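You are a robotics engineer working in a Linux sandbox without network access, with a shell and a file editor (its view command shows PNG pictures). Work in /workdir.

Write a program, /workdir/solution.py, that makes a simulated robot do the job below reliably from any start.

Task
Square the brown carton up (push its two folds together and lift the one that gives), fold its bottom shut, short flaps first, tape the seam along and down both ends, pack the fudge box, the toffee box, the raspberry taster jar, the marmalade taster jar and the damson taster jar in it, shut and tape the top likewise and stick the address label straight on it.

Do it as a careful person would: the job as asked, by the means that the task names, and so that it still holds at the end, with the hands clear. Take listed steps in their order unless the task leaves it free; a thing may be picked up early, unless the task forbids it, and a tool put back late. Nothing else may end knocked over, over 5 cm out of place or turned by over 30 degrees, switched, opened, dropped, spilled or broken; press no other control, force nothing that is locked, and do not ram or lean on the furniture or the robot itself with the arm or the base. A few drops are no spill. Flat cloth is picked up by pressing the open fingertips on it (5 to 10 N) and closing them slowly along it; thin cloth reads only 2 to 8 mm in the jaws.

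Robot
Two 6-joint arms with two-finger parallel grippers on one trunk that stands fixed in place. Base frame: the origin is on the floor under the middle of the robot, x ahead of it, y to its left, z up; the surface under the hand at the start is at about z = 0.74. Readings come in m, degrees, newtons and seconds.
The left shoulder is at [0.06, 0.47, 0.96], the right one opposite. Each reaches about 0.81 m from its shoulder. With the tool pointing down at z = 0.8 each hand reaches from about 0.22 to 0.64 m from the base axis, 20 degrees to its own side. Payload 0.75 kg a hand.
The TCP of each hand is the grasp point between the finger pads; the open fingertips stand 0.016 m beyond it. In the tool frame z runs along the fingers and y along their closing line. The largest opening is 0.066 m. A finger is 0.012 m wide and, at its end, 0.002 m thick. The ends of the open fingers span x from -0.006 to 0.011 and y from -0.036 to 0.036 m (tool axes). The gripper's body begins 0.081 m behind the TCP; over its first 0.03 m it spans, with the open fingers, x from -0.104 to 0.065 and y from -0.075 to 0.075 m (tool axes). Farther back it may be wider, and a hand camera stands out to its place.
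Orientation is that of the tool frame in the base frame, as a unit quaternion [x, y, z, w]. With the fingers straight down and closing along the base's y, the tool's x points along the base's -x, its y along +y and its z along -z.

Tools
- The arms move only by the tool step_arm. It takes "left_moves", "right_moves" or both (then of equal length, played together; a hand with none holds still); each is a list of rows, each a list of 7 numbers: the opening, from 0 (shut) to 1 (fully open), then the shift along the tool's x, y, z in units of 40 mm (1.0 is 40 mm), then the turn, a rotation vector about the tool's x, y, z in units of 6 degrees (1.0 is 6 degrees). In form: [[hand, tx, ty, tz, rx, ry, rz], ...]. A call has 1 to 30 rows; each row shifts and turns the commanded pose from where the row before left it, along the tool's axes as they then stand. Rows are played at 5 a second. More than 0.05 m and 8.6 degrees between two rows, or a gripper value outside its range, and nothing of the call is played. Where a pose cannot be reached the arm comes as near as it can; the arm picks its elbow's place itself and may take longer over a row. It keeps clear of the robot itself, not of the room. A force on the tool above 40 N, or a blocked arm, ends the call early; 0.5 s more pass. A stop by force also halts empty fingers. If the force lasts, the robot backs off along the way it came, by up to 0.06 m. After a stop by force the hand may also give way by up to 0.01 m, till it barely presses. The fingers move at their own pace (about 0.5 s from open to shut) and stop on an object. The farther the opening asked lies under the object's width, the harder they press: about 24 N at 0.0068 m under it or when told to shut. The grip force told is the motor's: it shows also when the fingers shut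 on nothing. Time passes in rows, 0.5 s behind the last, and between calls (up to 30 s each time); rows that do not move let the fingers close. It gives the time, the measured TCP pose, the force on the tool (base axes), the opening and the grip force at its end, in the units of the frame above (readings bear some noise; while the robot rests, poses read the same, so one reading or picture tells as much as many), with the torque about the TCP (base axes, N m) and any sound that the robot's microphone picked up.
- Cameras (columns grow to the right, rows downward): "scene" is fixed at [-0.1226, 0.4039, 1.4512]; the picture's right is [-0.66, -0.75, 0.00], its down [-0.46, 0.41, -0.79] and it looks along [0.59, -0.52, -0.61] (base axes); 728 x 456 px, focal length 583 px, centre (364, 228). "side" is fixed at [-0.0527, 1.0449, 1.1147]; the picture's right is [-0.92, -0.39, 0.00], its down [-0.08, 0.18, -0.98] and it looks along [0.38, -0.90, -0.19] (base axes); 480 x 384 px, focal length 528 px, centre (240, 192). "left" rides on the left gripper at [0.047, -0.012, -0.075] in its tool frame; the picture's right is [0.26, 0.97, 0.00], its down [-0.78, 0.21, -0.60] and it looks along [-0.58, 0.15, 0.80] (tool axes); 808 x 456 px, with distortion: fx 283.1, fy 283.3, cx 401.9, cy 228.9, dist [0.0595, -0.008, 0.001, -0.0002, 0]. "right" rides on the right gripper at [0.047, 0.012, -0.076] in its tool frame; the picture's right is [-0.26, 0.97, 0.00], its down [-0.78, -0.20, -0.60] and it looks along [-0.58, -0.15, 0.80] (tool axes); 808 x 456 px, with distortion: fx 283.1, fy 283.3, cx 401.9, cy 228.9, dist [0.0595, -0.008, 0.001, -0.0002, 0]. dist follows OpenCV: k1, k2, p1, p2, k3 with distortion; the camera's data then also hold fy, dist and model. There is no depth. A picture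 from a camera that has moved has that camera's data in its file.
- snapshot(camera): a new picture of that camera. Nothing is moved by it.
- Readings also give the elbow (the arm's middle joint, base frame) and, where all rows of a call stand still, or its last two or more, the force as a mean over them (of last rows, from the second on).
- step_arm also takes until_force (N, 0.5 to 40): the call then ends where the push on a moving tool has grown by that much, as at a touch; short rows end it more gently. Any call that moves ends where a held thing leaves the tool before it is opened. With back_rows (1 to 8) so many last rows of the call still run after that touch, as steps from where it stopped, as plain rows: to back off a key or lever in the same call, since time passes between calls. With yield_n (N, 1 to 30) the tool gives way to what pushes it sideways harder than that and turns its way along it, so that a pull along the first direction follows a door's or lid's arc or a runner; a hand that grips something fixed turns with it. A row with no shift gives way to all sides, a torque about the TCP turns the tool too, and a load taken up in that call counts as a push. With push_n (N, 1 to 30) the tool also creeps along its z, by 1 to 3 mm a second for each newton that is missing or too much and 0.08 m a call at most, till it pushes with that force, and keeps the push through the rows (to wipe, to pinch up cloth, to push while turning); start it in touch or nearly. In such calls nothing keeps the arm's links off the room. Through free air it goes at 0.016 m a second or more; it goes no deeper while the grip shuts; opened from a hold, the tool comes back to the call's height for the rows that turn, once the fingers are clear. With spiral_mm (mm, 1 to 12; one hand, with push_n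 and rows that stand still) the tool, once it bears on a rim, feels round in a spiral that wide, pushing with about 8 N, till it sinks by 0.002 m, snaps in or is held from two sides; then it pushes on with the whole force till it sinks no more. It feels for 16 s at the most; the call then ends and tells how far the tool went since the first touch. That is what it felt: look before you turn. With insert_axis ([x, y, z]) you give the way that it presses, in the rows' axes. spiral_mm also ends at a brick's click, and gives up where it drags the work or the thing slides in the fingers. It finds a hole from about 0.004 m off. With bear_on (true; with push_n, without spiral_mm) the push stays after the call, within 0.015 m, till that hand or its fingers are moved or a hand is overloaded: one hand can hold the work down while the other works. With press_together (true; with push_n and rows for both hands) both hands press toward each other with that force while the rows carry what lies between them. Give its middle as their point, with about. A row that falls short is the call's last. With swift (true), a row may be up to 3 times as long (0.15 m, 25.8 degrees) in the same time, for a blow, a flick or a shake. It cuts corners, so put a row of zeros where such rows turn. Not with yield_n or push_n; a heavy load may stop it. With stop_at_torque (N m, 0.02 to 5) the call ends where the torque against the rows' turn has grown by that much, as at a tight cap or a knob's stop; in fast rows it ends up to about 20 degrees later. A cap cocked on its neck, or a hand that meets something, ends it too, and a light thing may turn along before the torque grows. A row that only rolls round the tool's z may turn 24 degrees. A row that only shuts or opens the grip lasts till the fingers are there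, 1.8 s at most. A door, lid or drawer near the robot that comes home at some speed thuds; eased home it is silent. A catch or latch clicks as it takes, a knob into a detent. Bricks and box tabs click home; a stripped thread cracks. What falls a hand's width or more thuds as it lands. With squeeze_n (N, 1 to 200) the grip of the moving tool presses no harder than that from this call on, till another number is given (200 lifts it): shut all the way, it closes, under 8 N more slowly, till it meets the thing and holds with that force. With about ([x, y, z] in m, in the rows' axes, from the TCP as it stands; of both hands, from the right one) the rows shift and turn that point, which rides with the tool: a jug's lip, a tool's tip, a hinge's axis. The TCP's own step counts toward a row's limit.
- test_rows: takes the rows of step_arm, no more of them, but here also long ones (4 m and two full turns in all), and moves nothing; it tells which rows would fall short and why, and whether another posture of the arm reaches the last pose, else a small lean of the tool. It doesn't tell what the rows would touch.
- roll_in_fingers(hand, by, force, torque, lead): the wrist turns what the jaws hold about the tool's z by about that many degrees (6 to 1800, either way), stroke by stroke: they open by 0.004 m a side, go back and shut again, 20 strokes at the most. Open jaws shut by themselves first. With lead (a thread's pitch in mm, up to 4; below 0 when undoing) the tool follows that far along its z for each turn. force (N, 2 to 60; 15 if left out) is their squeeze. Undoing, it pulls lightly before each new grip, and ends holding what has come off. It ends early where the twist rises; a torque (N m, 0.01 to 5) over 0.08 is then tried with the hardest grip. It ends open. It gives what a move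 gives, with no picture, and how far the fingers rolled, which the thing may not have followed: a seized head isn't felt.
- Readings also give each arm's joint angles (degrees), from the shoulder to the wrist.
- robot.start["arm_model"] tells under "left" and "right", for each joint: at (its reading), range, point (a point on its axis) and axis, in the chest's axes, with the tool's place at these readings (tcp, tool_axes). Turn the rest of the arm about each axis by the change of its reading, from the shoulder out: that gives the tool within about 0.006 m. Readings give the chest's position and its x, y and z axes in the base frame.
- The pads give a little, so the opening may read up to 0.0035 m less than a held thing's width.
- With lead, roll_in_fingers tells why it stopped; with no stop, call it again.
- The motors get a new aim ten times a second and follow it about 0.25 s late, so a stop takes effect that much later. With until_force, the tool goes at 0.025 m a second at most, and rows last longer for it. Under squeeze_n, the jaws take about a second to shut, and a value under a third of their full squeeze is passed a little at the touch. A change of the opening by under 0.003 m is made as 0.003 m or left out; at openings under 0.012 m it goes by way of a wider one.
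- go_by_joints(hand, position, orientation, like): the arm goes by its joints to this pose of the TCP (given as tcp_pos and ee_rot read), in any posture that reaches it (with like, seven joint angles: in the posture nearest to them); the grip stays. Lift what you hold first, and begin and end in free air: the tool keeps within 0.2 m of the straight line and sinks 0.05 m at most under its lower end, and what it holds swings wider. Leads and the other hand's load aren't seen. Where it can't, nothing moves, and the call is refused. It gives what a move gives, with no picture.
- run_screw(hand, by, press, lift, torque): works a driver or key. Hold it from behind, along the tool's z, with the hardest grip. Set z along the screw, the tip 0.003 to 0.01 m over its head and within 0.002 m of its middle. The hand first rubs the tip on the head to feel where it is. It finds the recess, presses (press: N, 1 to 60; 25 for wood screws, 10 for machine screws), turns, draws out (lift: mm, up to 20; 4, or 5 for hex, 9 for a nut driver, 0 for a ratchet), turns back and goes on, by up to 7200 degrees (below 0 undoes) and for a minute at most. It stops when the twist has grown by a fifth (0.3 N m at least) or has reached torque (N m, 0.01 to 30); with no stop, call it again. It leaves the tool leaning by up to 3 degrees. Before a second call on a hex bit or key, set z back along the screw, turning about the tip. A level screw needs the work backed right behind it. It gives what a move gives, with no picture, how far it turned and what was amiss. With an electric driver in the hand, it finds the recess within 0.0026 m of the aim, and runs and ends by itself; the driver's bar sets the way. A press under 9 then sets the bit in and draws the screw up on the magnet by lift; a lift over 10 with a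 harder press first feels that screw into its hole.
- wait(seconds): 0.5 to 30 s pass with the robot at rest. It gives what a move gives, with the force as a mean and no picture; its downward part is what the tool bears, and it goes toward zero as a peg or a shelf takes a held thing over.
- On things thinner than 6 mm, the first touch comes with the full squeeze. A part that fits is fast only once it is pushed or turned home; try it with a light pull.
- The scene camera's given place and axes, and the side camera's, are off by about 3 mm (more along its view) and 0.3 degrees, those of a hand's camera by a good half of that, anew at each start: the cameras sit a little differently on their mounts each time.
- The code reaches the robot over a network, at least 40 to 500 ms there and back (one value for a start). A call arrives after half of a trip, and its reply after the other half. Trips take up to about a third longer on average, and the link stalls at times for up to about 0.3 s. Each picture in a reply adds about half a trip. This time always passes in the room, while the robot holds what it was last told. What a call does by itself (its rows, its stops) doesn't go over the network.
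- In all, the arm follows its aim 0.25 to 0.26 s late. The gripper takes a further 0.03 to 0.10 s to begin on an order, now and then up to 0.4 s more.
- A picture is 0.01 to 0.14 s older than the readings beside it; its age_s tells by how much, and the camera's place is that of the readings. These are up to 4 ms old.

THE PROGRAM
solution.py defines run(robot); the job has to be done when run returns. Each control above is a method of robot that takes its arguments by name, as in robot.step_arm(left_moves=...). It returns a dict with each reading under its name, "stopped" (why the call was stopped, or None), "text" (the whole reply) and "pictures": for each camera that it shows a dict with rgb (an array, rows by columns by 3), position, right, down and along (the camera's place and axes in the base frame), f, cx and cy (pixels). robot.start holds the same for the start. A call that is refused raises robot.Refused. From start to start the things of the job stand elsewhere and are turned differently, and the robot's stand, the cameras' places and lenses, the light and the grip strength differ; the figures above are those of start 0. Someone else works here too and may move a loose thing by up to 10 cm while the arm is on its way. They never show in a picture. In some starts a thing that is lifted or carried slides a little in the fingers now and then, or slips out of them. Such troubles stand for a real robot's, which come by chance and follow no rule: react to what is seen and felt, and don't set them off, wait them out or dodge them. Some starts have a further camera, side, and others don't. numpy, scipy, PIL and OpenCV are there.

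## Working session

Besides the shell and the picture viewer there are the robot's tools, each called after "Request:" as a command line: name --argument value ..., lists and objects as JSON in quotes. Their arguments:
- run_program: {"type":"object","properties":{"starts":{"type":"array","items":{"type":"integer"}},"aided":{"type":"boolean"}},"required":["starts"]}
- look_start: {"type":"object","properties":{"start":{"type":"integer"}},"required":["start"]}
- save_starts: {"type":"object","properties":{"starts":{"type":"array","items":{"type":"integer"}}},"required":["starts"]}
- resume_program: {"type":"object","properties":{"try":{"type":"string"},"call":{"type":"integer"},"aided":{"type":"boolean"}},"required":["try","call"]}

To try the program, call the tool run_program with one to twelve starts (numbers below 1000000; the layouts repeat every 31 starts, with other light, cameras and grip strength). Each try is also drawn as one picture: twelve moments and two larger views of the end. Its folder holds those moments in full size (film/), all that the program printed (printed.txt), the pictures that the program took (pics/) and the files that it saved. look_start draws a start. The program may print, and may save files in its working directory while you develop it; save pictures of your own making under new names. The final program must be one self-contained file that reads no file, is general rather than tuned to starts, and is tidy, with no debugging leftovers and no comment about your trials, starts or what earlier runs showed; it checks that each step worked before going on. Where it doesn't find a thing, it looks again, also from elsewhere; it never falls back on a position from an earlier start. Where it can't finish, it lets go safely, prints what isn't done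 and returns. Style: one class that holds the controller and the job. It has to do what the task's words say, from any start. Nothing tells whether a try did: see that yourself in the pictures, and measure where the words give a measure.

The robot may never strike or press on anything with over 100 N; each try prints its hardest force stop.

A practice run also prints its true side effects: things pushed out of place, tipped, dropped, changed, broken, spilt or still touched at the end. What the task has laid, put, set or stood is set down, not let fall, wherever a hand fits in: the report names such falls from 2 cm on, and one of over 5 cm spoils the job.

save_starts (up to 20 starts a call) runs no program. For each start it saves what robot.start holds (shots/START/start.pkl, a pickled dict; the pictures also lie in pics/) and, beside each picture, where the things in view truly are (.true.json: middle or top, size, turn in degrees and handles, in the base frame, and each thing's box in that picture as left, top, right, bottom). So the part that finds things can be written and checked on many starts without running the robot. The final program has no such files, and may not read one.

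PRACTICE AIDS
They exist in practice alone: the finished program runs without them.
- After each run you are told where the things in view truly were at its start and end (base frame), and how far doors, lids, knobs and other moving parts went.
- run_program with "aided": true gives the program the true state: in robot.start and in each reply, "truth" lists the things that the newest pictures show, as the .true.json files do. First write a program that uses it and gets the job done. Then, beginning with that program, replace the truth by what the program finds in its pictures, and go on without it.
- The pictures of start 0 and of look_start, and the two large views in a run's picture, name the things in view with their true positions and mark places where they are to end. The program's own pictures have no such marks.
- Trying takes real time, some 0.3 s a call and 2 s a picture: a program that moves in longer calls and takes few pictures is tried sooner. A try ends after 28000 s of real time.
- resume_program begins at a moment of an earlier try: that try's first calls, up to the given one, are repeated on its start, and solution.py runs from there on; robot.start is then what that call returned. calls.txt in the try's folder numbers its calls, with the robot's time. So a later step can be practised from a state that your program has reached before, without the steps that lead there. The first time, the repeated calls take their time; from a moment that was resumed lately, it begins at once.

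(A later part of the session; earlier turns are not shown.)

Request:
run_program --starts '[235,236,237,238,239,240,241,242,243,244]' --aided false

```text
start 235: the program ran to its end; ended at 1546 s after 861 calls; force stops 0; side effects: none; picture: runs/089_start235/film.png
truly, at the start (base frame, m): brown carton middle [0.405, -0.102, 0.742], turned -82.0 degrees; fudge box middle [0.629, -0.069, 0.754], turned -178.0 degrees; brown carton inside top [0.361, -0.108, 0.818], turned -82.0 degrees; toffee box middle [0.615, -0.263, 0.757], turned -129.0 degrees; raspberry taster jar middle [0.335, 0.195, 0.761], turned -85.0 degrees; marmalade taster jar middle [0.382, 0.09, 0.761], turned 139.0 degrees; damson taster jar middle [0.484, 0.102, 0.761], turned -126.0 degrees; address label middle [0.644, 0.112, 0.815], turned -71.0 degrees; brown carton back bottom flap middle [0.338, -0.263, 0.751], turned to 0.0 degrees (shut 90.0, open 0.0); brown carton back wall middle [0.426, -0.251, 0.751], turned to 178.0 degrees (shut 90.0, open 0.0); brown carton front bottom flap middle [0.317, -0.114, 0.742], turned to 0.0 degrees (shut 90.0, open 0.0); brown carton left bottom flap middle [0.317, -0.084, 0.748], turned to 0.0 degrees (shut 90.0, open 0.0); brown carton left wall middle [0.401, -0.072, 0.748], turned to 2.0 degrees (shut 90.0, open 0.0); brown carton back top flap middle [0.514, -0.238, 0.751], turned to 0.0 degrees (shut 90.0, open 0.0); brown carton front top flap middle [0.493, -0.09, 0.742], turned to 0.0 degrees (shut 90.0, open 0.0); brown carton left top flap middle [0.485, -0.06, 0.748], turned to 0.0 degrees (shut 90.0, open 0.0)
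truly, at the end (base frame, m): brown carton middle [0.41, -0.044, 0.792], turned -44.0 degrees; fudge box middle [0.419, -0.138, 0.761], turned -135.0 degrees; brown carton inside top [0.357, -0.1, 0.748], turned -44.0 degrees; toffee box middle [0.321, -0.047, 0.764], turned -133.0 degrees; raspberry taster jar middle [0.352, -0.096, 0.766], turned -7.0 degrees; marmalade taster jar middle [0.337, -0.147, 0.766], turned -114.0 degrees; damson taster jar middle [0.4, -0.081, 0.767], turned -48.0 degrees; address label middle [0.383, -0.075, 0.845], turned -134.0 degrees; red tape gun middle [0.418, -0.443, 0.769], turned 12.0 degrees; brown carton right top flap middle [0.408, -0.151, 0.839], turned to 90.0 degrees (shut 90.0, open 0.0); brown carton back top flap middle [0.335, -0.132, 0.843], turned to 90.2 degrees (shut 90.0, open 0.0); brown carton right wall middle [0.437, -0.176, 0.792], turned to 87.5 degrees (shut 90.0, open 0.0); brown carton back wall middle [0.309, -0.16, 0.792], turned to 92.5 degrees (shut 90.0, open 0.0); teal t-shirt middle [0.609, 0.361, 0.775], its own corners (two of the hem, then the upper outer ends) [[0.634, 0.301, 0.741], [0.586, 0.351, 0.741], [0.62, 0.467, 0.741], [0.648, 0.385, 0.741]], the middle of its top edge [0.631, 0.377, 0.817], 17% lying open; brown carton front top flap middle [0.384, -0.072, 0.843], turned to 90.3 degrees (shut 90.0, open 0.0); brown carton left top flap middle [0.311, -0.054, 0.839], turned to 90.0 degrees (shut 90.0, open 0.0)
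truly, parts that move: brown carton back bottom flap turns from 90 (shut) to 0 (open) degrees: 0 at the start, -0.3 to 90.3 on the way, 90 at the end; brown carton back wall turns from 90 (shut) to 0 (open) degrees: 178 at the start, 45 to 178 on the way, 92.5 at the end; brown carton front bottom flap turns from 90 (shut) to 0 (open) degrees: 0 at the start, -0.6 to 90.3 on the way, 90 at the end; brown carton left bottom flap turns from 90 (shut) to 0 (open) degrees: 0 at the start, 0 to 138.8 on the way, 89.7 at the end; brown carton left wall turns from 90 (shut) to 0 (open) degrees: 2 at the start, 2 to 135 on the way, 87.5 at the end; brown carton back top flap turns from 90 (shut) to 0 (open) degrees: 0 at the start, -92.9 to 90.3 on the way, 90.2 at the end; brown carton front top flap turns from 90 (shut) to 0 (open) degrees: 0 at the start, -95.3 to 90.3 on the way, 90.3 at the end; brown carton left top flap turns from 90 (shut) to 0 (open) degrees: 0 at the start, 0 to 134.1 on the way, 90 at the end
Mishap: stopped in row 4 (right hand): the held thing left the tool; the commanded pose is now the measured one.
The carton is packed, taped and labelled.

start 236: the program ran to its end; ended at 1738 s after 948 calls; force stops 0; side effects: none; picture: runs/089_start236/film.png
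truly, at the start (base frame, m): brown carton middle [0.42, -0.065, 0.742], turned -90.0 degrees; fudge box middle [0.62, -0.063, 0.754], turned 171.0 degrees; brown carton inside top [0.375, -0.065, 0.818], turned -90.0 degrees; toffee box middle [0.596, -0.169, 0.757], turned -138.0 degrees; raspberry taster jar middle [0.36, 0.167, 0.761], turned 25.0 degrees; marmalade taster jar middle [0.46, 0.191, 0.761], turned -71.0 degrees; damson taster jar middle [0.551, 0.13, 0.761], turned 174.0 degrees; address label middle [0.63, 0.07, 0.815], turned -90.0 degrees; brown carton left bottom flap middle [0.335, -0.035, 0.748], turned to 0.0 degrees (shut 90.0, open 0.0); brown carton front bottom flap middle [0.331, -0.065, 0.742], turned to 0.0 degrees (shut 90.0, open 0.0); brown carton back bottom flap middle [0.331, -0.215, 0.751], turned to 0.0 degrees (shut 90.0, open 0.0); brown carton left wall middle [0.42, -0.035, 0.748], turned to 2.0 degrees (shut 90.0, open 0.0); brown carton back wall middle [0.42, -0.215, 0.751], turned to 178.0 degrees (shut 90.0, open 0.0); brown carton right bottom flap middle [0.335, -0.245, 0.744], turned to -0.0 degrees (shut 90.0, open 0.0); brown carton right wall middle [0.42, -0.245, 0.744], turned to 2.0 degrees (shut 90.0, open 0.0); brown carton left top flap middle [0.505, -0.035, 0.748], turned to 0.0 degrees (shut 90.0, open 0.0)
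truly, at the end (base frame, m): brown carton middle [0.414, -0.036, 0.792], turned -42.0 degrees; fudge box middle [0.423, -0.126, 0.761], turned -134.0 degrees; brown carton inside top [0.363, -0.093, 0.748], turned -42.0 degrees; toffee box middle [0.321, -0.041, 0.764], turned 49.0 degrees; raspberry taster jar middle [0.345, -0.139, 0.766], turned 135.0 degrees; marmalade taster jar middle [0.404, -0.069, 0.766], turned 38.0 degrees; damson taster jar middle [0.36, -0.086, 0.766], turned -62.0 degrees; address label middle [0.388, -0.067, 0.845], turned -131.0 degrees; red tape gun middle [0.431, -0.45, 0.769], turned 11.0 degrees; brown carton right top flap middle [0.416, -0.142, 0.839], turned to 90.0 degrees (shut 90.0, open 0.0); brown carton back top flap middle [0.342, -0.126, 0.843], turned to 90.2 degrees (shut 90.0, open 0.0); brown carton right wall middle [0.445, -0.166, 0.792], turned to 87.5 degrees (shut 90.0, open 0.0); brown carton back wall middle [0.317, -0.155, 0.792], turned to 92.5 degrees (shut 90.0, open 0.0); teal t-shirt middle [0.609, 0.361, 0.775], its own corners (two of the hem, then the upper outer ends) [[0.634, 0.301, 0.741], [0.586, 0.351, 0.741], [0.62, 0.467, 0.741], [0.648, 0.385, 0.741]], the middle of its top edge [0.631, 0.377, 0.817], 17% lying open; brown carton front top flap middle [0.389, -0.064, 0.843], turned to 90.3 degrees (shut 90.0, open 0.0); brown carton left top flap middle [0.315, -0.049, 0.839], turned to 90.0 degrees (shut 90.0, open 0.0)
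truly, parts that move: brown carton left bottom flap turns from 90 (shut) to 0 (open) degrees: 0 at the start, 0 to 137.6 on the way, 89.7 at the end; brown carton front bottom flap turns from 90 (shut) to 0 (open) degrees: 0 at the start, -0.6 to 90.4 on the way, 90 at the end; brown carton back bottom flap turns from 90 (shut) to 0 (open) degrees: 0 at the start, -0.1 to 90.3 on the way, 90 at the end; brown carton left wall turns from 90 (shut) to 0 (open) degrees: 2 at the start, 2 to 135 on the way, 87.5 at the end; brown carton back wall turns from 90 (shut) to 0 (open) degrees: 178 at the start, 45 to 178 on the way, 92.5 at the end; brown carton right bottom flap turns from 90 (shut) to 0 (open) degrees: -0 at the start, -0.1 to 138.5 on the way, 89.7 at the end; brown carton right wall turns from 90 (shut) to 0 (open) degrees: 2 at the start, 2 to 135 on the way, 87.5 at the end; brown carton left top flap turns from 90 (shut) to 0 (open) degrees: 0 at the start, 0 to 137.7 on the way, 90 at the end
The carton is packed, taped and labelled.

start 237: the program ran to its end; ended at 1395 s after 850 calls; force stops 0; side effects: none; picture: runs/089_start237/film.png
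truly, at the start (base frame, m): brown carton middle [0.47, 0.085, 0.742], turned -90.0 degrees; fudge box middle [0.64, 0.092, 0.754], turned -79.0 degrees; brown carton inside top [0.425, 0.085, 0.818], turned -90.0 degrees; toffee box middle [0.645, -0.145, 0.757], turned 40.0 degrees; raspberry taster jar middle [0.322, 0.265, 0.761], turned -81.0 degrees; marmalade taster jar middle [0.455, 0.303, 0.761], turned 38.0 degrees; damson taster jar middle [0.586, 0.25, 0.761], turned -91.0 degrees; address label middle [0.68, 0.22, 0.815], turned -90.0 degrees; brown carton back bottom flap middle [0.381, -0.065, 0.751], turned to 0.0 degrees (shut 90.0, open 0.0); brown carton left bottom flap middle [0.385, 0.115, 0.748], turned to 0.0 degrees (shut 90.0, open 0.0); brown carton back wall middle [0.47, -0.065, 0.751], turned to 178.0 degrees (shut 90.0, open 0.0); brown carton front bottom flap middle [0.381, 0.085, 0.742], turned to 0.0 degrees (shut 90.0, open 0.0); brown carton left wall middle [0.47, 0.115, 0.748], turned to 2.0 degrees (shut 90.0, open 0.0); brown carton left top flap middle [0.555, 0.115, 0.748], turned to 0.0 degrees (shut 90.0, open 0.0); brown carton back top flap middle [0.559, -0.065, 0.751], turned to 0.0 degrees (shut 90.0, open 0.0); brown carton front top flap middle [0.559, 0.085, 0.742], turned to 0.0 degrees (shut 90.0, open 0.0)
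truly, at the end (base frame, m): brown carton middle [0.412, -0.035, 0.792], turned -42.0 degrees; fudge box middle [0.42, -0.132, 0.761], turned 50.0 degrees; brown carton inside top [0.361, -0.092, 0.748], turned -42.0 degrees; toffee box middle [0.319, -0.036, 0.764], turned 49.0 degrees; raspberry taster jar middle [0.342, -0.135, 0.765], turned 27.0 degrees; marmalade taster jar middle [0.356, -0.086, 0.766], turned 114.0 degrees; damson taster jar middle [0.407, -0.067, 0.767], turned -12.0 degrees; address label middle [0.68, 0.22, 0.815], turned -90.0 degrees; brown carton right top flap middle [0.414, -0.141, 0.839], turned to 90.0 degrees (shut 90.0, open 0.0); brown carton back top flap middle [0.34, -0.125, 0.843], turned to 90.2 degrees (shut 90.0, open 0.0); red tape gun middle [0.475, -0.301, 0.769], turned 9.0 degrees; brown carton right wall middle [0.443, -0.166, 0.792], turned to 87.7 degrees (shut 90.0, open 0.0); brown carton back wall middle [0.315, -0.154, 0.792], turned to 92.3 degrees (shut 90.0, open 0.0); brown carton front top flap middle [0.387, -0.064, 0.843], turned to 90.3 degrees (shut 90.0, open 0.0); brown carton left top flap middle [0.313, -0.048, 0.839], turned to 90.0 degrees (shut 90.0, open 0.0); brown carton right bottom flap middle [0.414, -0.141, 0.745], turned to 89.7 degrees (shut 90.0, open 0.0)
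truly, parts that move: brown carton back bottom flap turns from 90 (shut) to 0 (open) degrees: 0 at the start, -1.5 to 90.3 on the way, 90 at the end; brown carton left bottom flap turns from 90 (shut) to 0 (open) degrees: 0 at the start, 0 to 133.3 on the way, 89.7 at the end; brown carton back wall turns from 90 (shut) to 0 (open) degrees: 178 at the start, 45 to 178 on the way, 92.3 at the end; brown carton front bottom flap turns from 90 (shut) to 0 (open) degrees: 0 at the start, -1.5 to 90.3 on the way, 90 at the end; brown carton left wall turns from 90 (shut) to 0 (open) degrees: 2 at the start, 2 to 135 on the way, 87.7 at the end; brown carton left top flap turns from 90 (shut) to 0 (open) degrees: 0 at the start, 0 to 132.4 on the way, 90 at the end; brown carton back top flap turns from 90 (shut) to 0 (open) degrees: 0 at the start, -91.9 to 90.3 on the way, 90.2 at the end; brown carton front top flap turns from 90 (shut) to 0 (open) degrees: 0 at the start, -91.5 to 90.3 on the way, 90.3 at the end
Mishap: the tape gun has slipped in the fingers.
Mishap: the tape gun has slipped in the fingers.
Mishap: a move fell short.
Mishap: a move fell short.
Mishap: a move fell short.
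Mishap: a move fell short.
Not done: shutting and taping its top, sticking the label on, taking the hands clear.

start 238: the program ran to its end; ended at 1560 s after 936 calls; force stops 0; side effects: none; picture: runs/089_start238/film.png
truly, at the start (base frame, m): brown carton middle [0.378, -0.029, 0.742], turned -77.0 degrees; fudge box middle [0.624, -0.06, 0.754], turned -24.0 degrees; brown carton inside top [0.334, -0.039, 0.818], turned -77.0 degrees; toffee box middle [0.611, -0.2, 0.757], turned 176.0 degrees; raspberry taster jar middle [0.392, 0.179, 0.761], turned -157.0 degrees; marmalade taster jar middle [0.432, 0.281, 0.761], turned -142.0 degrees; damson taster jar middle [0.584, 0.042, 0.761], turned 73.0 degrees; address label middle [0.599, 0.213, 0.815], turned -70.0 degrees; brown carton front bottom flap middle [0.291, -0.049, 0.742], turned to 0.0 degrees (shut 90.0, open 0.0); brown carton back bottom flap middle [0.326, -0.195, 0.751], turned to 0.0 degrees (shut 90.0, open 0.0); brown carton left bottom flap middle [0.288, -0.019, 0.748], turned to 0.0 degrees (shut 90.0, open 0.0); brown carton back wall middle [0.412, -0.174, 0.751], turned to 178.0 degrees (shut 90.0, open 0.0); brown carton left wall middle [0.371, 0.001, 0.748], turned to 2.0 degrees (shut 90.0, open 0.0); label feeder middle [0.623, 0.222, 0.777], turned -70.0 degrees; brown carton left top flap middle [0.454, 0.02, 0.748], turned to 0.0 degrees (shut 90.0, open 0.0); brown carton front top flap middle [0.464, -0.008, 0.742], turned to 0.0 degrees (shut 90.0, open 0.0)
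truly, at the end (base frame, m): brown carton middle [0.418, -0.037, 0.792], turned -40.0 degrees; fudge box middle [0.428, -0.132, 0.761], turned 53.0 degrees; brown carton inside top [0.369, -0.096, 0.748], turned -40.0 degrees; toffee box middle [0.329, -0.042, 0.764], turned -129.0 degrees; raspberry taster jar middle [0.366, -0.092, 0.764], turned -74.0 degrees; marmalade taster jar middle [0.353, -0.14, 0.766], turned -33.0 degrees; damson taster jar middle [0.409, -0.067, 0.766], turned 155.0 degrees; address label middle [0.397, -0.068, 0.845], turned -130.0 degrees; red tape gun middle [0.468, -0.349, 0.769], turned 7.0 degrees; brown carton right top flap middle [0.423, -0.143, 0.839], turned to 90.0 degrees (shut 90.0, open 0.0); brown carton back top flap middle [0.349, -0.129, 0.843], turned to 90.2 degrees (shut 90.0, open 0.0); brown carton back wall middle [0.324, -0.158, 0.792], turned to 92.3 degrees (shut 90.0, open 0.0); brown carton right wall middle [0.453, -0.166, 0.792], turned to 87.7 degrees (shut 90.0, open 0.0); teal t-shirt middle [0.609, 0.411, 0.775], its own corners (two of the hem, then the upper outer ends) [[0.634, 0.351, 0.741], [0.586, 0.401, 0.741], [0.62, 0.517, 0.741], [0.648, 0.435, 0.741]], the middle of its top edge [0.631, 0.427, 0.817], 17% lying open; brown carton front top flap middle [0.394, -0.066, 0.843], turned to 90.3 degrees (shut 90.0, open 0.0); brown carton left top flap middle [0.319, -0.052, 0.839], turned to 90.0 degrees (shut 90.0, open 0.0)
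truly, parts that move: brown carton front bottom flap turns from 90 (shut) to 0 (open) degrees: 0 at the start, -1 to 90.4 on the way, 90 at the end; brown carton back bottom flap turns from 90 (shut) to 0 (open) degrees: 0 at the start, -0.6 to 90.3 on the way, 90 at the end; brown carton left bottom flap turns from 90 (shut) to 0 (open) degrees: 0 at the start, 0 to 135.4 on the way, 89.7 at the end; brown carton back wall turns from 90 (shut) to 0 (open) degrees: 178 at the start, 45 to 178 on the way, 92.3 at the end; brown carton left wall turns from 90 (shut) to 0 (open) degrees: 2 at the start, 2 to 135 on the way, 87.7 at the end; brown carton left top flap turns from 90 (shut) to 0 (open) degrees: 0 at the start, 0 to 129.4 on the way, 90 at the end; brown carton front top flap turns from 90 (shut) to 0 (open) degrees: 0 at the start, -94.3 to 90.3 on the way, 90.3 at the end; brown carton back top flap turns from 90 (shut) to 0 (open) degrees: 0 at the start, -90.8 to 90.3 on the way, 90.2 at the end
Mishap: stopped in row 4 (left hand): the held thing left the tool; the commanded pose is now the measured one.
Mishap: stopped in row 4 (right hand): the held thing left the tool; the commanded pose is now the measured one.
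The carton is packed, taped and labelled.

start 239: the program ran to its end; ended at 1464 s after 924 calls; force stops 0; side effects: none; picture: runs/089_start239/film.png
truly, at the start (base frame, m): brown carton middle [0.379, -0.063, 0.742], turned -80.0 degrees; fudge box middle [0.6, -0.177, 0.754], turned 14.0 degrees; brown carton inside top [0.335, -0.07, 0.818], turned -80.0 degrees; toffee box middle [0.615, -0.301, 0.757], turned -125.0 degrees; raspberry taster jar middle [0.576, -0.002, 0.761], turned 96.0 degrees; marmalade taster jar middle [0.458, 0.099, 0.761], turned 16.0 degrees; damson taster jar middle [0.286, 0.16, 0.761], turned -86.0 degrees; address label middle [0.561, 0.149, 0.815], turned -68.0 degrees; brown carton back wall middle [0.405, -0.21, 0.751], turned to 178.0 degrees (shut 90.0, open 0.0); brown carton back bottom flap middle [0.318, -0.226, 0.751], turned to 0.0 degrees (shut 90.0, open 0.0); brown carton back top flap middle [0.493, -0.195, 0.751], turned to 0.0 degrees (shut 90.0, open 0.0); brown carton right top flap middle [0.494, -0.225, 0.744], turned to -0.0 degrees (shut 90.0, open 0.0); red tape gun middle [0.438, -0.453, 0.769], turned 10.0 degrees; brown carton left bottom flap middle [0.29, -0.048, 0.748], turned to 0.0 degrees (shut 90.0, open 0.0); brown carton left wall middle [0.374, -0.033, 0.748], turned to 2.0 degrees (shut 90.0, open 0.0); brown carton front bottom flap middle [0.292, -0.078, 0.742], turned to 0.0 degrees (shut 90.0, open 0.0)
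truly, at the end (base frame, m): brown carton middle [0.408, -0.028, 0.792], turned -39.0 degrees; fudge box middle [0.423, -0.123, 0.761], turned 49.0 degrees; brown carton inside top [0.36, -0.088, 0.748], turned -39.0 degrees; toffee box middle [0.316, -0.033, 0.764], turned -126.0 degrees; raspberry taster jar middle [0.407, -0.061, 0.767], turned -14.0 degrees; marmalade taster jar middle [0.348, -0.136, 0.766], turned 97.0 degrees; damson taster jar middle [0.356, -0.087, 0.764], turned 41.0 degrees; address label middle [0.384, -0.061, 0.845], turned -128.0 degrees; red tape gun middle [0.435, -0.455, 0.769], turned 10.0 degrees; brown carton right top flap middle [0.416, -0.134, 0.839], turned to 90.0 degrees (shut 90.0, open 0.0); brown carton back top flap middle [0.341, -0.122, 0.843], turned to 90.0 degrees (shut 90.0, open 0.0); brown carton back wall middle [0.317, -0.152, 0.792], turned to 92.5 degrees (shut 90.0, open 0.0); brown carton right wall middle [0.446, -0.157, 0.792], turned to 87.5 degrees (shut 90.0, open 0.0); teal t-shirt middle [0.609, 0.361, 0.775], its own corners (two of the hem, then the upper outer ends) [[0.634, 0.301, 0.741], [0.586, 0.351, 0.741], [0.62, 0.467, 0.741], [0.648, 0.385, 0.741]], the middle of its top edge [0.631, 0.377, 0.817], 17% lying open; brown carton front top flap middle [0.384, -0.058, 0.843], turned to 90.3 degrees (shut 90.0, open 0.0); brown carton left top flap middle [0.31, -0.046, 0.839], turned to 90.0 degrees (shut 90.0, open 0.0)
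truly, parts that move: brown carton back wall turns from 90 (shut) to 0 (open) degrees: 178 at the start, 45 to 178 on the way, 92.5 at the end; brown carton back bottom flap turns from 90 (shut) to 0 (open) degrees: 0 at the start, -1.5 to 90.3 on the way, 90 at the end; brown carton back top flap turns from 90 (shut) to 0 (open) degrees: 0 at the start, -95.5 to 90.3 on the way, 90 at the end; brown carton right top flap turns from 90 (shut) to 0 (open) degrees: -0 at the start, -0 to 136 on the way, 90 at the end; brown carton left bottom flap turns from 90 (shut) to 0 (open) degrees: 0 at the start, 0 to 137.6 on the way, 89.7 at the end; brown carton left wall turns from 90 (shut) to 0 (open) degrees: 2 at the start, 2 to 135 on the way, 87.5 at the end; brown carton front bottom flap turns from 90 (shut) to 0 (open) degrees: 0 at the start, -1.5 to 90.4 on the way, 90 at the end; brown carton front top flap turns from 90 (shut) to 0 (open) degrees: 0 at the start, -94.3 to 90.3 on the way, 90.3 at the end
Mishap: stopped in row 4 (left hand): the held thing left the tool; the commanded pose is now the measured one.
Mishap: the marmalade taster jar does not stay where it is.
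Mishap: stopped in row 5 (right hand): the held thing left the tool; the commanded pose is now the measured one.
The carton is packed, taped and labelled.

start 240: the program ran to its end; ended at 1524 s after 877 calls; force stops 0; side effects: none; picture: runs/089_start240/film.png
truly, at the start (base frame, m): brown carton middle [0.382, -0.067, 0.742], turned -91.0 degrees; fudge box middle [0.616, -0.068, 0.754], turned -36.0 degrees; brown carton inside top [0.338, -0.066, 0.818], turned -91.0 degrees; toffee box middle [0.628, -0.293, 0.757], turned -180.0 degrees; raspberry taster jar middle [0.318, 0.104, 0.761], turned 39.0 degrees; marmalade taster jar middle [0.575, 0.192, 0.761], turned -130.0 degrees; damson taster jar middle [0.42, 0.086, 0.761], turned 60.0 degrees; address label middle [0.607, 0.071, 0.815], turned -80.0 degrees; brown carton back wall middle [0.38, -0.217, 0.751], turned to 178.0 degrees (shut 90.0, open 0.0); brown carton right wall middle [0.379, -0.247, 0.744], turned to 2.0 degrees (shut 90.0, open 0.0); brown carton back bottom flap middle [0.291, -0.215, 0.751], turned to 0.0 degrees (shut 90.0, open 0.0); brown carton back top flap middle [0.468, -0.219, 0.751], turned to 0.0 degrees (shut 90.0, open 0.0); brown carton right bottom flap middle [0.294, -0.246, 0.744], turned to -0.0 degrees (shut 90.0, open 0.0); brown carton left wall middle [0.383, -0.037, 0.748], turned to 2.0 degrees (shut 90.0, open 0.0); brown carton right top flap middle [0.464, -0.249, 0.744], turned to -0.0 degrees (shut 90.0, open 0.0); brown carton left top flap middle [0.468, -0.039, 0.748], turned to 0.0 degrees (shut 90.0, open 0.0)
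truly, at the end (base frame, m): brown carton middle [0.408, -0.031, 0.792], turned -40.0 degrees; fudge box middle [0.418, -0.125, 0.761], turned 49.0 degrees; brown carton inside top [0.358, -0.09, 0.748], turned -40.0 degrees; toffee box middle [0.315, -0.038, 0.764], turned -129.0 degrees; raspberry taster jar middle [0.34, -0.137, 0.766], turned 148.0 degrees; marmalade taster jar middle [0.4, -0.064, 0.766], turned -51.0 degrees; damson taster jar middle [0.352, -0.082, 0.766], turned 138.0 degrees; address label middle [0.386, -0.063, 0.845], turned -130.0 degrees; brown carton right top flap middle [0.412, -0.137, 0.839], turned to 90.0 degrees (shut 90.0, open 0.0); red tape gun middle [0.484, -0.451, 0.769], turned 12.0 degrees; brown carton back top flap middle [0.338, -0.124, 0.843], turned to 90.2 degrees (shut 90.0, open 0.0); brown carton back wall middle [0.313, -0.153, 0.792], turned to 92.3 degrees (shut 90.0, open 0.0); brown carton right wall middle [0.442, -0.161, 0.792], turned to 87.7 degrees (shut 90.0, open 0.0); teal t-shirt middle [0.609, 0.361, 0.775], its own corners (two of the hem, then the upper outer ends) [[0.634, 0.301, 0.741], [0.586, 0.351, 0.741], [0.62, 0.467, 0.741], [0.648, 0.385, 0.741]], the middle of its top edge [0.631, 0.377, 0.817], 17% lying open; brown carton front top flap middle [0.383, -0.061, 0.843], turned to 90.3 degrees (shut 90.0, open 0.0); brown carton left top flap middle [0.309, -0.047, 0.839], turned to 90.0 degrees (shut 90.0, open 0.0)
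truly, parts that move: brown carton back wall turns from 90 (shut) to 0 (open) degrees: 178 at the start, 45 to 178 on the way, 92.3 at the end; brown carton right wall turns from 90 (shut) to 0 (open) degrees: 2 at the start, 2 to 135 on the way, 87.7 at the end; brown carton back bottom flap turns from 90 (shut) to 0 (open) degrees: 0 at the start, -1.1 to 90.3 on the way, 90 at the end; brown carton back top flap turns from 90 (shut) to 0 (open) degrees: 0 at the start, -93.5 to 90.3 on the way, 90.2 at the end; brown carton right bottom flap turns from 90 (shut) to 0 (open) degrees: -0 at the start, -0 to 135.1 on the way, 89.7 at the end; brown carton left wall turns from 90 (shut) to 0 (open) degrees: 2 at the start, 2 to 135 on the way, 87.7 at the end; brown carton right top flap turns from 90 (shut) to 0 (open) degrees: -0 at the start, -0 to 133.3 on the way, 90 at the end; brown carton left top flap turns from 90 (shut) to 0 (open) degrees: 0 at the start, 0 to 137.2 on the way, 90 at the end
Mishap: the tape gun has slipped in the fingers.
Mishap: the tape gun has slipped in the fingers.
Mishap: stopped in row 4 (right hand): the held thing left the tool; the commanded pose is now the measured one.
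The carton is packed, taped and labelled.

start 241: the program ran to its end; ended at 1910 s after 946 calls; force stops 0; side effects: none; picture: runs/089_start241/film.png
truly, at the start (base frame, m): brown carton middle [0.429, -0.097, 0.742], turned -80.0 degrees; fudge box middle [0.605, 0.041, 0.754], turned 86.0 degrees; brown carton inside top [0.385, -0.105, 0.818], turned -80.0 degrees; toffee box middle [0.625, -0.209, 0.757], turned -74.0 degrees; raspberry taster jar middle [0.295, 0.045, 0.761], turned 66.0 degrees; marmalade taster jar middle [0.401, 0.104, 0.761], turned -61.0 degrees; damson taster jar middle [0.416, 0.194, 0.761], turned -57.0 degrees; address label middle [0.596, 0.173, 0.815], turned -88.0 degrees; brown carton left bottom flap middle [0.34, -0.082, 0.748], turned to 0.0 degrees (shut 90.0, open 0.0); brown carton front bottom flap middle [0.341, -0.112, 0.742], turned to 0.0 degrees (shut 90.0, open 0.0); brown carton left wall middle [0.424, -0.067, 0.748], turned to 2.0 degrees (shut 90.0, open 0.0); brown carton back bottom flap middle [0.367, -0.26, 0.751], turned to 0.0 degrees (shut 90.0, open 0.0); brown carton back wall middle [0.455, -0.244, 0.751], turned to 178.0 degrees (shut 90.0, open 0.0); brown carton right bottom flap middle [0.376, -0.289, 0.744], turned to -0.0 degrees (shut 90.0, open 0.0); brown carton left top flap middle [0.507, -0.053, 0.748], turned to 0.0 degrees (shut 90.0, open 0.0); brown carton right wall middle [0.46, -0.274, 0.744], turned to 2.0 degrees (shut 90.0, open 0.0)
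truly, at the end (base frame, m): brown carton middle [0.412, -0.032, 0.792], turned -41.0 degrees; fudge box middle [0.423, -0.127, 0.761], turned 48.0 degrees; brown carton inside top [0.361, -0.09, 0.748], turned -41.0 degrees; toffee box middle [0.321, -0.036, 0.764], turned -131.0 degrees; raspberry taster jar middle [0.342, -0.133, 0.764], turned 160.0 degrees; marmalade taster jar middle [0.355, -0.081, 0.766], turned 18.0 degrees; damson taster jar middle [0.404, -0.063, 0.766], turned 161.0 degrees; address label middle [0.385, -0.062, 0.845], turned -131.0 degrees; red tape gun middle [0.426, -0.447, 0.769], turned 9.0 degrees; brown carton right top flap middle [0.414, -0.138, 0.839], turned to 89.9 degrees (shut 90.0, open 0.0); brown carton back top flap middle [0.34, -0.123, 0.843], turned to 90.2 degrees (shut 90.0, open 0.0); brown carton back wall middle [0.315, -0.152, 0.792], turned to 92.6 degrees (shut 90.0, open 0.0); brown carton right wall middle [0.444, -0.162, 0.792], turned to 87.4 degrees (shut 90.0, open 0.0); teal t-shirt middle [0.609, 0.361, 0.775], its own corners (two of the hem, then the upper outer ends) [[0.634, 0.301, 0.741], [0.586, 0.351, 0.741], [0.62, 0.467, 0.741], [0.648, 0.385, 0.741]], the middle of its top edge [0.631, 0.377, 0.817], 17% lying open; brown carton front top flap middle [0.386, -0.061, 0.843], turned to 90.2 degrees (shut 90.0, open 0.0); brown carton left top flap middle [0.313, -0.045, 0.839], turned to 89.9 degrees (shut 90.0, open 0.0)
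truly, parts that move: brown carton left bottom flap turns from 90 (shut) to 0 (open) degrees: 0 at the start, 0 to 138 on the way, 89.7 at the end; brown carton front bottom flap turns from 90 (shut) to 0 (open) degrees: 0 at the start, -0.9 to 90.3 on the way, 90 at the end; brown carton left wall turns from 90 (shut) to 0 (open) degrees: 2 at the start, 2 to 135 on the way, 87.4 at the end; brown carton back bottom flap turns from 90 (shut) to 0 (open) degrees: 0 at the start, -0.9 to 90.3 on the way, 90 at the end; brown carton back wall turns from 90 (shut) to 0 (open) degrees: 178 at the start, 45 to 178 on the way, 92.6 at the end; brown carton right bottom flap turns from 90 (shut) to 0 (open) degrees: -0 at the start, -0 to 137.7 on the way, 89.7 at the end; brown carton left top flap turns from 90 (shut) to 0 (open) degrees: 0 at the start, 0 to 129.8 on the way, 89.9 at the end; brown carton right wall turns from 90 (shut) to 0 (open) degrees: 2 at the start, 2 to 135 on the way, 87.4 at the end
Mishap: the carton did not open.
Mishap: the tape gun has slipped in the fingers.
The carton is packed, taped and labelled.

start 242: the program ran to its end; ended at 1458 s after 907 calls; force stops 0; side effects: none; picture: runs/089_start242/film.png
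truly, at the start (base frame, m): brown carton middle [0.41, -0.109, 0.742], turned -100.0 degrees; fudge box middle [0.648, -0.124, 0.754], turned -81.0 degrees; brown carton inside top [0.366, -0.101, 0.818], turned -100.0 degrees; toffee box middle [0.675, -0.265, 0.757], turned -180.0 degrees; raspberry taster jar middle [0.417, 0.141, 0.761], turned -13.0 degrees; marmalade taster jar middle [0.324, 0.152, 0.761], turned 93.0 degrees; damson taster jar middle [0.489, 0.065, 0.761], turned 88.0 degrees; address label middle [0.615, 0.049, 0.815], turned -60.0 degrees; brown carton back bottom flap middle [0.296, -0.241, 0.751], turned to 0.0 degrees (shut 90.0, open 0.0); brown carton front bottom flap middle [0.322, -0.093, 0.742], turned to 0.0 degrees (shut 90.0, open 0.0); brown carton left bottom flap middle [0.332, -0.064, 0.748], turned to 0.0 degrees (shut 90.0, open 0.0); brown carton back wall middle [0.383, -0.257, 0.751], turned to 178.0 degrees (shut 90.0, open 0.0); brown carton right bottom flap middle [0.294, -0.271, 0.744], turned to -0.0 degrees (shut 90.0, open 0.0); brown carton left wall middle [0.415, -0.079, 0.748], turned to 2.0 degrees (shut 90.0, open 0.0); brown carton right wall middle [0.378, -0.286, 0.744], turned to 2.0 degrees (shut 90.0, open 0.0); brown carton back top flap middle [0.471, -0.272, 0.751], turned to 0.0 degrees (shut 90.0, open 0.0)
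truly, at the end (base frame, m): brown carton middle [0.41, -0.038, 0.792], turned -40.0 degrees; fudge box middle [0.419, -0.135, 0.761], turned -131.0 degrees; brown carton inside top [0.36, -0.096, 0.748], turned -40.0 degrees; toffee box middle [0.315, -0.041, 0.764], turned -130.0 degrees; raspberry taster jar middle [0.342, -0.14, 0.766], turned 101.0 degrees; marmalade taster jar middle [0.402, -0.071, 0.766], turned -141.0 degrees; damson taster jar middle [0.357, -0.092, 0.764], turned 128.0 degrees; address label middle [0.381, -0.068, 0.845], turned -131.0 degrees; brown carton right top flap middle [0.414, -0.144, 0.839], turned to 90.0 degrees (shut 90.0, open 0.0); brown carton back top flap middle [0.34, -0.13, 0.843], turned to 90.1 degrees (shut 90.0, open 0.0); red tape gun middle [0.495, -0.468, 0.769], turned 23.0 degrees; brown carton back wall middle [0.315, -0.159, 0.792], turned to 92.4 degrees (shut 90.0, open 0.0); brown carton right wall middle [0.444, -0.168, 0.792], turned to 87.6 degrees (shut 90.0, open 0.0); brown carton front top flap middle [0.385, -0.067, 0.843], turned to 90.3 degrees (shut 90.0, open 0.0); brown carton left top flap middle [0.311, -0.053, 0.839], turned to 90.0 degrees (shut 90.0, open 0.0); brown carton back bottom flap middle [0.34, -0.13, 0.742], turned to 90.0 degrees (shut 90.0, open 0.0)
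truly, parts that move: brown carton back bottom flap turns from 90 (shut) to 0 (open) degrees: 0 at the start, -0.6 to 90.3 on the way, 90 at the end; brown carton front bottom flap turns from 90 (shut) to 0 (open) degrees: 0 at the start, -0.2 to 90.3 on the way, 90 at the end; brown carton left bottom flap turns from 90 (shut) to 0 (open) degrees: 0 at the start, 0 to 138.7 on the way, 89.7 at the end; brown carton back wall turns from 90 (shut) to 0 (open) degrees: 178 at the start, 45 to 178 on the way, 92.4 at the end; brown carton right bottom flap turns from 90 (shut) to 0 (open) degrees: -0 at the start, -0 to 132.4 on the way, 89.7 at the end; brown carton left wall turns from 90 (shut) to 0 (open) degrees: 2 at the start, 2 to 135 on the way, 87.6 at the end; brown carton right wall turns from 90 (shut) to 0 (open) degrees: 2 at the start, 2 to 135 on the way, 87.6 at the end; brown carton back top flap turns from 90 (shut) to 0 (open) degrees: 0 at the start, -91.8 to 90.3 on the way, 90.1 at the end
Mishap: stopped in row 4 (right hand): the held thing left the tool; the commanded pose is now the measured one.
The carton is packed, taped and labelled.

start 243: the program ran to its end; ended at 1592 s after 858 calls; force stops 0; side effects: none; picture: runs/089_start243/film.png
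truly, at the start (base frame, m): brown carton middle [0.42, -0.105, 0.742], turned -89.0 degrees; fudge box middle [0.449, 0.098, 0.754], turned 74.0 degrees; brown carton inside top [0.376, -0.106, 0.818], turned -89.0 degrees; toffee box middle [0.599, -0.299, 0.757], turned 107.0 degrees; raspberry taster jar middle [0.28, 0.095, 0.761], turned 161.0 degrees; marmalade taster jar middle [0.281, 0.177, 0.761], turned -12.0 degrees; damson taster jar middle [0.408, 0.224, 0.761], turned 49.0 degrees; address label middle [0.586, 0.107, 0.815], turned -82.0 degrees; brown carton left wall middle [0.42, -0.075, 0.748], turned to 2.0 degrees (shut 90.0, open 0.0); brown carton front bottom flap middle [0.332, -0.106, 0.742], turned to 0.0 degrees (shut 90.0, open 0.0); brown carton left bottom flap middle [0.335, -0.076, 0.748], turned to 0.0 degrees (shut 90.0, open 0.0); brown carton back wall middle [0.423, -0.255, 0.751], turned to 178.0 degrees (shut 90.0, open 0.0); brown carton back bottom flap middle [0.334, -0.256, 0.751], turned to 0.0 degrees (shut 90.0, open 0.0); brown carton left top flap middle [0.505, -0.073, 0.748], turned to 0.0 degrees (shut 90.0, open 0.0); brown carton front top flap middle [0.509, -0.103, 0.742], turned to 0.0 degrees (shut 90.0, open 0.0); brown carton back top flap middle [0.512, -0.253, 0.751], turned to 0.0 degrees (shut 90.0, open 0.0)
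truly, at the end (base frame, m): brown carton middle [0.42, -0.032, 0.792], turned -40.0 degrees; fudge box middle [0.433, -0.121, 0.761], turned -132.0 degrees; brown carton inside top [0.37, -0.091, 0.748], turned -40.0 degrees; toffee box middle [0.332, -0.036, 0.764], turned -128.0 degrees; raspberry taster jar middle [0.367, -0.086, 0.764], turned -120.0 degrees; marmalade taster jar middle [0.412, -0.065, 0.766], turned 114.0 degrees; damson taster jar middle [0.356, -0.135, 0.766], turned 160.0 degrees; address label middle [0.402, -0.069, 0.845], turned -131.0 degrees; red tape gun middle [0.451, -0.432, 0.769], turned 12.0 degrees; brown carton right top flap middle [0.424, -0.138, 0.839], turned to 90.0 degrees (shut 90.0, open 0.0); brown carton back top flap middle [0.35, -0.124, 0.843], turned to 90.0 degrees (shut 90.0, open 0.0); brown carton back wall middle [0.325, -0.153, 0.792], turned to 92.4 degrees (shut 90.0, open 0.0); brown carton right wall middle [0.454, -0.162, 0.792], turned to 87.6 degrees (shut 90.0, open 0.0); teal t-shirt middle [0.609, 0.361, 0.775], its own corners (two of the hem, then the upper outer ends) [[0.633, 0.301, 0.741], [0.586, 0.352, 0.741], [0.62, 0.467, 0.741], [0.648, 0.386, 0.741]], the middle of its top edge [0.63, 0.377, 0.817], 17% lying open; brown carton front top flap middle [0.395, -0.061, 0.843], turned to 90.3 degrees (shut 90.0, open 0.0); brown carton left top flap middle [0.321, -0.047, 0.839], turned to 90.0 degrees (shut 90.0, open 0.0)
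truly, parts that move: brown carton left wall turns from 90 (shut) to 0 (open) degrees: 2 at the start, 2 to 135 on the way, 87.6 at the end; brown carton front bottom flap turns from 90 (shut) to 0 (open) degrees: 0 at the start, -1.5 to 90.4 on the way, 90 at the end; brown carton left bottom flap turns from 90 (shut) to 0 (open) degrees: 0 at the start, 0 to 136.1 on the way, 89.7 at the end; brown carton back wall turns from 90 (shut) to 0 (open) degrees: 178 at the start, 45 to 178 on the way, 92.4 at the end; brown carton back bottom flap turns from 90 (shut) to 0 (open) degrees: 0 at the start, -1.5 to 90.3 on the way, 90 at the end; brown carton left top flap turns from 90 (shut) to 0 (open) degrees: 0 at the start, 0 to 135.5 on the way, 90 at the end; brown carton front top flap turns from 90 (shut) to 0 (open) degrees: 0 at the start, -91 to 90.3 on the way, 90.3 at the end; brown carton back top flap turns from 90 (shut) to 0 (open) degrees: 0 at the start, -94.9 to 90.3 on the way, 90 at the end
The carton is packed, taped and labelled.

start 244: the program ran to its end; ended at 1448 s after 840 calls; force stops 0; side effects: none; picture: runs/089_start244/film.png
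truly, at the start (base frame, m): brown carton middle [0.326, -0.117, 0.742], turned -106.0 degrees; fudge box middle [0.552, -0.199, 0.754], turned -88.0 degrees; brown carton inside top [0.283, -0.105, 0.818], turned -106.0 degrees; toffee box middle [0.593, -0.299, 0.757], turned 91.0 degrees; raspberry taster jar middle [0.342, 0.103, 0.761], turned -155.0 degrees; marmalade taster jar middle [0.504, -0.027, 0.761], turned 48.0 degrees; damson taster jar middle [0.421, 0.128, 0.761], turned -72.0 degrees; address label middle [0.622, -0.056, 0.815], turned -77.0 degrees; brown carton back top flap middle [0.37, -0.285, 0.751], turned to 0.0 degrees (shut 90.0, open 0.0); brown carton back wall middle [0.285, -0.261, 0.751], turned to 178.0 degrees (shut 90.0, open 0.0); brown carton front top flap middle [0.411, -0.141, 0.742], turned to 0.0 degrees (shut 90.0, open 0.0); brown carton left top flap middle [0.416, -0.111, 0.748], turned to 0.0 degrees (shut 90.0, open 0.0); brown carton left bottom flap middle [0.252, -0.065, 0.748], turned to 0.0 degrees (shut 90.0, open 0.0); red tape gun middle [0.408, -0.552, 0.769], turned 13.0 degrees; brown carton left wall middle [0.334, -0.088, 0.748], turned to 2.0 degrees (shut 90.0, open 0.0); brown carton back bottom flap middle [0.199, -0.237, 0.751], turned to 0.0 degrees (shut 90.0, open 0.0)
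truly, at the end (base frame, m): brown carton middle [0.38, -0.062, 0.792], turned -35.0 degrees; fudge box middle [0.401, -0.153, 0.761], turned -123.0 degrees; brown carton inside top [0.336, -0.125, 0.748], turned -35.0 degrees; toffee box middle [0.29, -0.078, 0.764], turned 55.0 degrees; raspberry taster jar middle [0.331, -0.116, 0.766], turned -68.0 degrees; marmalade taster jar middle [0.375, -0.094, 0.766], turned 89.0 degrees; damson taster jar middle [0.326, -0.167, 0.766], turned 45.0 degrees; address label middle [0.358, -0.095, 0.845], turned -125.0 degrees; brown carton right top flap middle [0.395, -0.167, 0.839], turned to 90.0 degrees (shut 90.0, open 0.0); brown carton back top flap middle [0.319, -0.16, 0.843], turned to 90.1 degrees (shut 90.0, open 0.0); brown carton back wall middle [0.298, -0.191, 0.792], turned to 92.4 degrees (shut 90.0, open 0.0); red tape gun middle [0.411, -0.553, 0.769], turned 13.0 degrees; brown carton right wall middle [0.427, -0.188, 0.792], turned to 87.6 degrees (shut 90.0, open 0.0); brown carton front top flap middle [0.358, -0.093, 0.843], turned to 90.3 degrees (shut 90.0, open 0.0); teal t-shirt middle [0.559, 0.26, 0.774], its own corners (two of the hem, then the upper outer ends) [[0.584, 0.201, 0.741], [0.536, 0.251, 0.741], [0.57, 0.367, 0.741], [0.598, 0.285, 0.741]], the middle of its top edge [0.581, 0.277, 0.816], 17% lying open; brown carton left top flap middle [0.283, -0.086, 0.839], turned to 90.0 degrees (shut 90.0, open 0.0)
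truly, parts that move: brown carton back top flap turns from 90 (shut) to 0 (open) degrees: 0 at the start, -87.9 to 90.3 on the way, 90.1 at the end; brown carton back wall turns from 90 (shut) to 0 (open) degrees: 178 at the start, 45 to 178 on the way, 92.4 at the end; brown carton front top flap turns from 90 (shut) to 0 (open) degrees: 0 at the start, -98.5 to 90.3 on the way, 90.3 at the end; brown carton left top flap turns from 90 (shut) to 0 (open) degrees: 0 at the start, 0 to 137.8 on the way, 90 at the end; brown carton left bottom flap turns from 90 (shut) to 0 (open) degrees: 0 at the start, 0 to 138.9 on the way, 89.7 at the end; brown carton left wall turns from 90 (shut) to 0 (open) degrees: 2 at the start, 2 to 135 on the way, 87.6 at the end; brown carton back bottom flap turns from 90 (shut) to 0 (open) degrees: 0 at the start, 0 to 90.3 on the way, 90 at the end; brown carton front bottom flap turns from 90 (shut) to 0 (open) degrees: 0 at the start, -1 to 90.3 on the way, 90 at the end
The carton is packed, taped and labelled.
```

```bash
cd /workdir; cat dev/verify.py; export OMP_NUM_THREADS=1; python3 dev/verify.py 089 235 236 238 239 240; ls runs/089_start237; tail -60 runs/089_start237/calls.txt | tr '\n' ';'
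```

```text
"""verify.py RUN start... -> pics/a.png: per start, the carton after the bottom is taped (3 views) and at the end (3 views)"""
import sys,glob,os,json,numpy as np
from PIL import Image, ImageDraw
run=sys.argv[1]; S=sys.argv[2:]
W,H=250,200
M=Image.new('RGB',(6*W,len(S)*H))
for r,s in enumerate(S):
    F=sorted(glob.glob(f'runs/{run}_start{s}/pics/*.png'),key=lambda f:int(os.path.basename(f).split('_')[0]))
    cams=''.join({'left':'l','right':'r','scene':'s','side':'x'}[f[:-4].split('_')[-1]] for f in F)
    i=cams.index('rrrrr'); i=cams.index('lrs',i)
    j=cams.rindex('lrs')
    for c,f in enumerate(F[i:i+3]+F[j:j+3]):
        d=json.load(open(f[:-4]+'.json')); im=Image.open(f).convert('RGB')
        v=np.array([0.37,-0.08,0.81])-d['position']
        x,y,z=v@d['right'],v@d['down'],v@d['along']
        u,w=d['cx']+d['f']*x/z,d['cy']+d['f']*y/z
        k=d['f']*0.19/z
        t=im.crop((int(u-k),int(w-k*.8),int(u+k),int(w+k*.8))).resize((W,H),Image.LANCZOS)
        ImageDraw.Draw(t).text((3,3),f'{s} {os.path.basename(f)[:-4]}',fill=(255,255,0))
        M.paste(t,(c*W,r*H))
M.save('pics/a.png')
calls.txt
film
film.png
pics
printed.txt
solution.py
791 1306.7 s step_arm;792 1307.5 s step_arm;793 1307.6 s snapshot;794 1309.3 s step_arm;795 1310.3 s step_arm;796 1311.3 s step_arm;797 1312.3 s step_arm;798 1314.0 s step_arm;799 1315.0 s step_arm;800 1316.8 s step_arm;801 1317.8 s step_arm;802 1319.6 s step_arm;803 1320.6 s step_arm;804 1322.4 s step_arm;805 1323.4 s step_arm;806 1325.2 s step_arm;807 1326.1 s step_arm;808 1327.9 s step_arm;809 1329.0 s step_arm;810 1330.8 s step_arm;811 1331.8 s step_arm;812 1333.6 s step_arm;813 1334.5 s step_arm;814 1336.3 s step_arm;815 1337.5 s step_arm;816 1338.3 s step_arm;817 1339.1 s step_arm;818 1339.2 s snapshot;819 1341.7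 s step_arm;820 1342.5 s step_arm;821 1343.2 s step_arm;822 1343.3 s snapshot;823 1347.7 s step_arm;824 1348.5 s step_arm;825 1349.5 s step_arm;826 1351.0 s step_arm;827 1353.4 s step_arm;828 1354.4 s step_arm;829 1355.8 s step_arm;830 1357.8 s step_arm;831 1358.7 s step_arm;832 1360.2 s step_arm;833 1361.2 s step_arm;834 1362.2 s step_arm;835 1369.4 s step_arm;836 1373.2 s step_arm;837 1373.9 s step_arm;838 1374.0 s snapshot;839 1376.0 s step_arm;840 1377.0 s step_arm;841 1378.0 s step_arm;842 1379.0 s step_arm;843 1381.4 s step_arm;844 1382.8 s step_arm;845 1384.3 s step_arm;846 1385.1 s step_arm;847 1385.2 s snapshot;848 1385.3 s snapshot;849 1392.3 s step_arm;850 1395.2 s step_arm;
```

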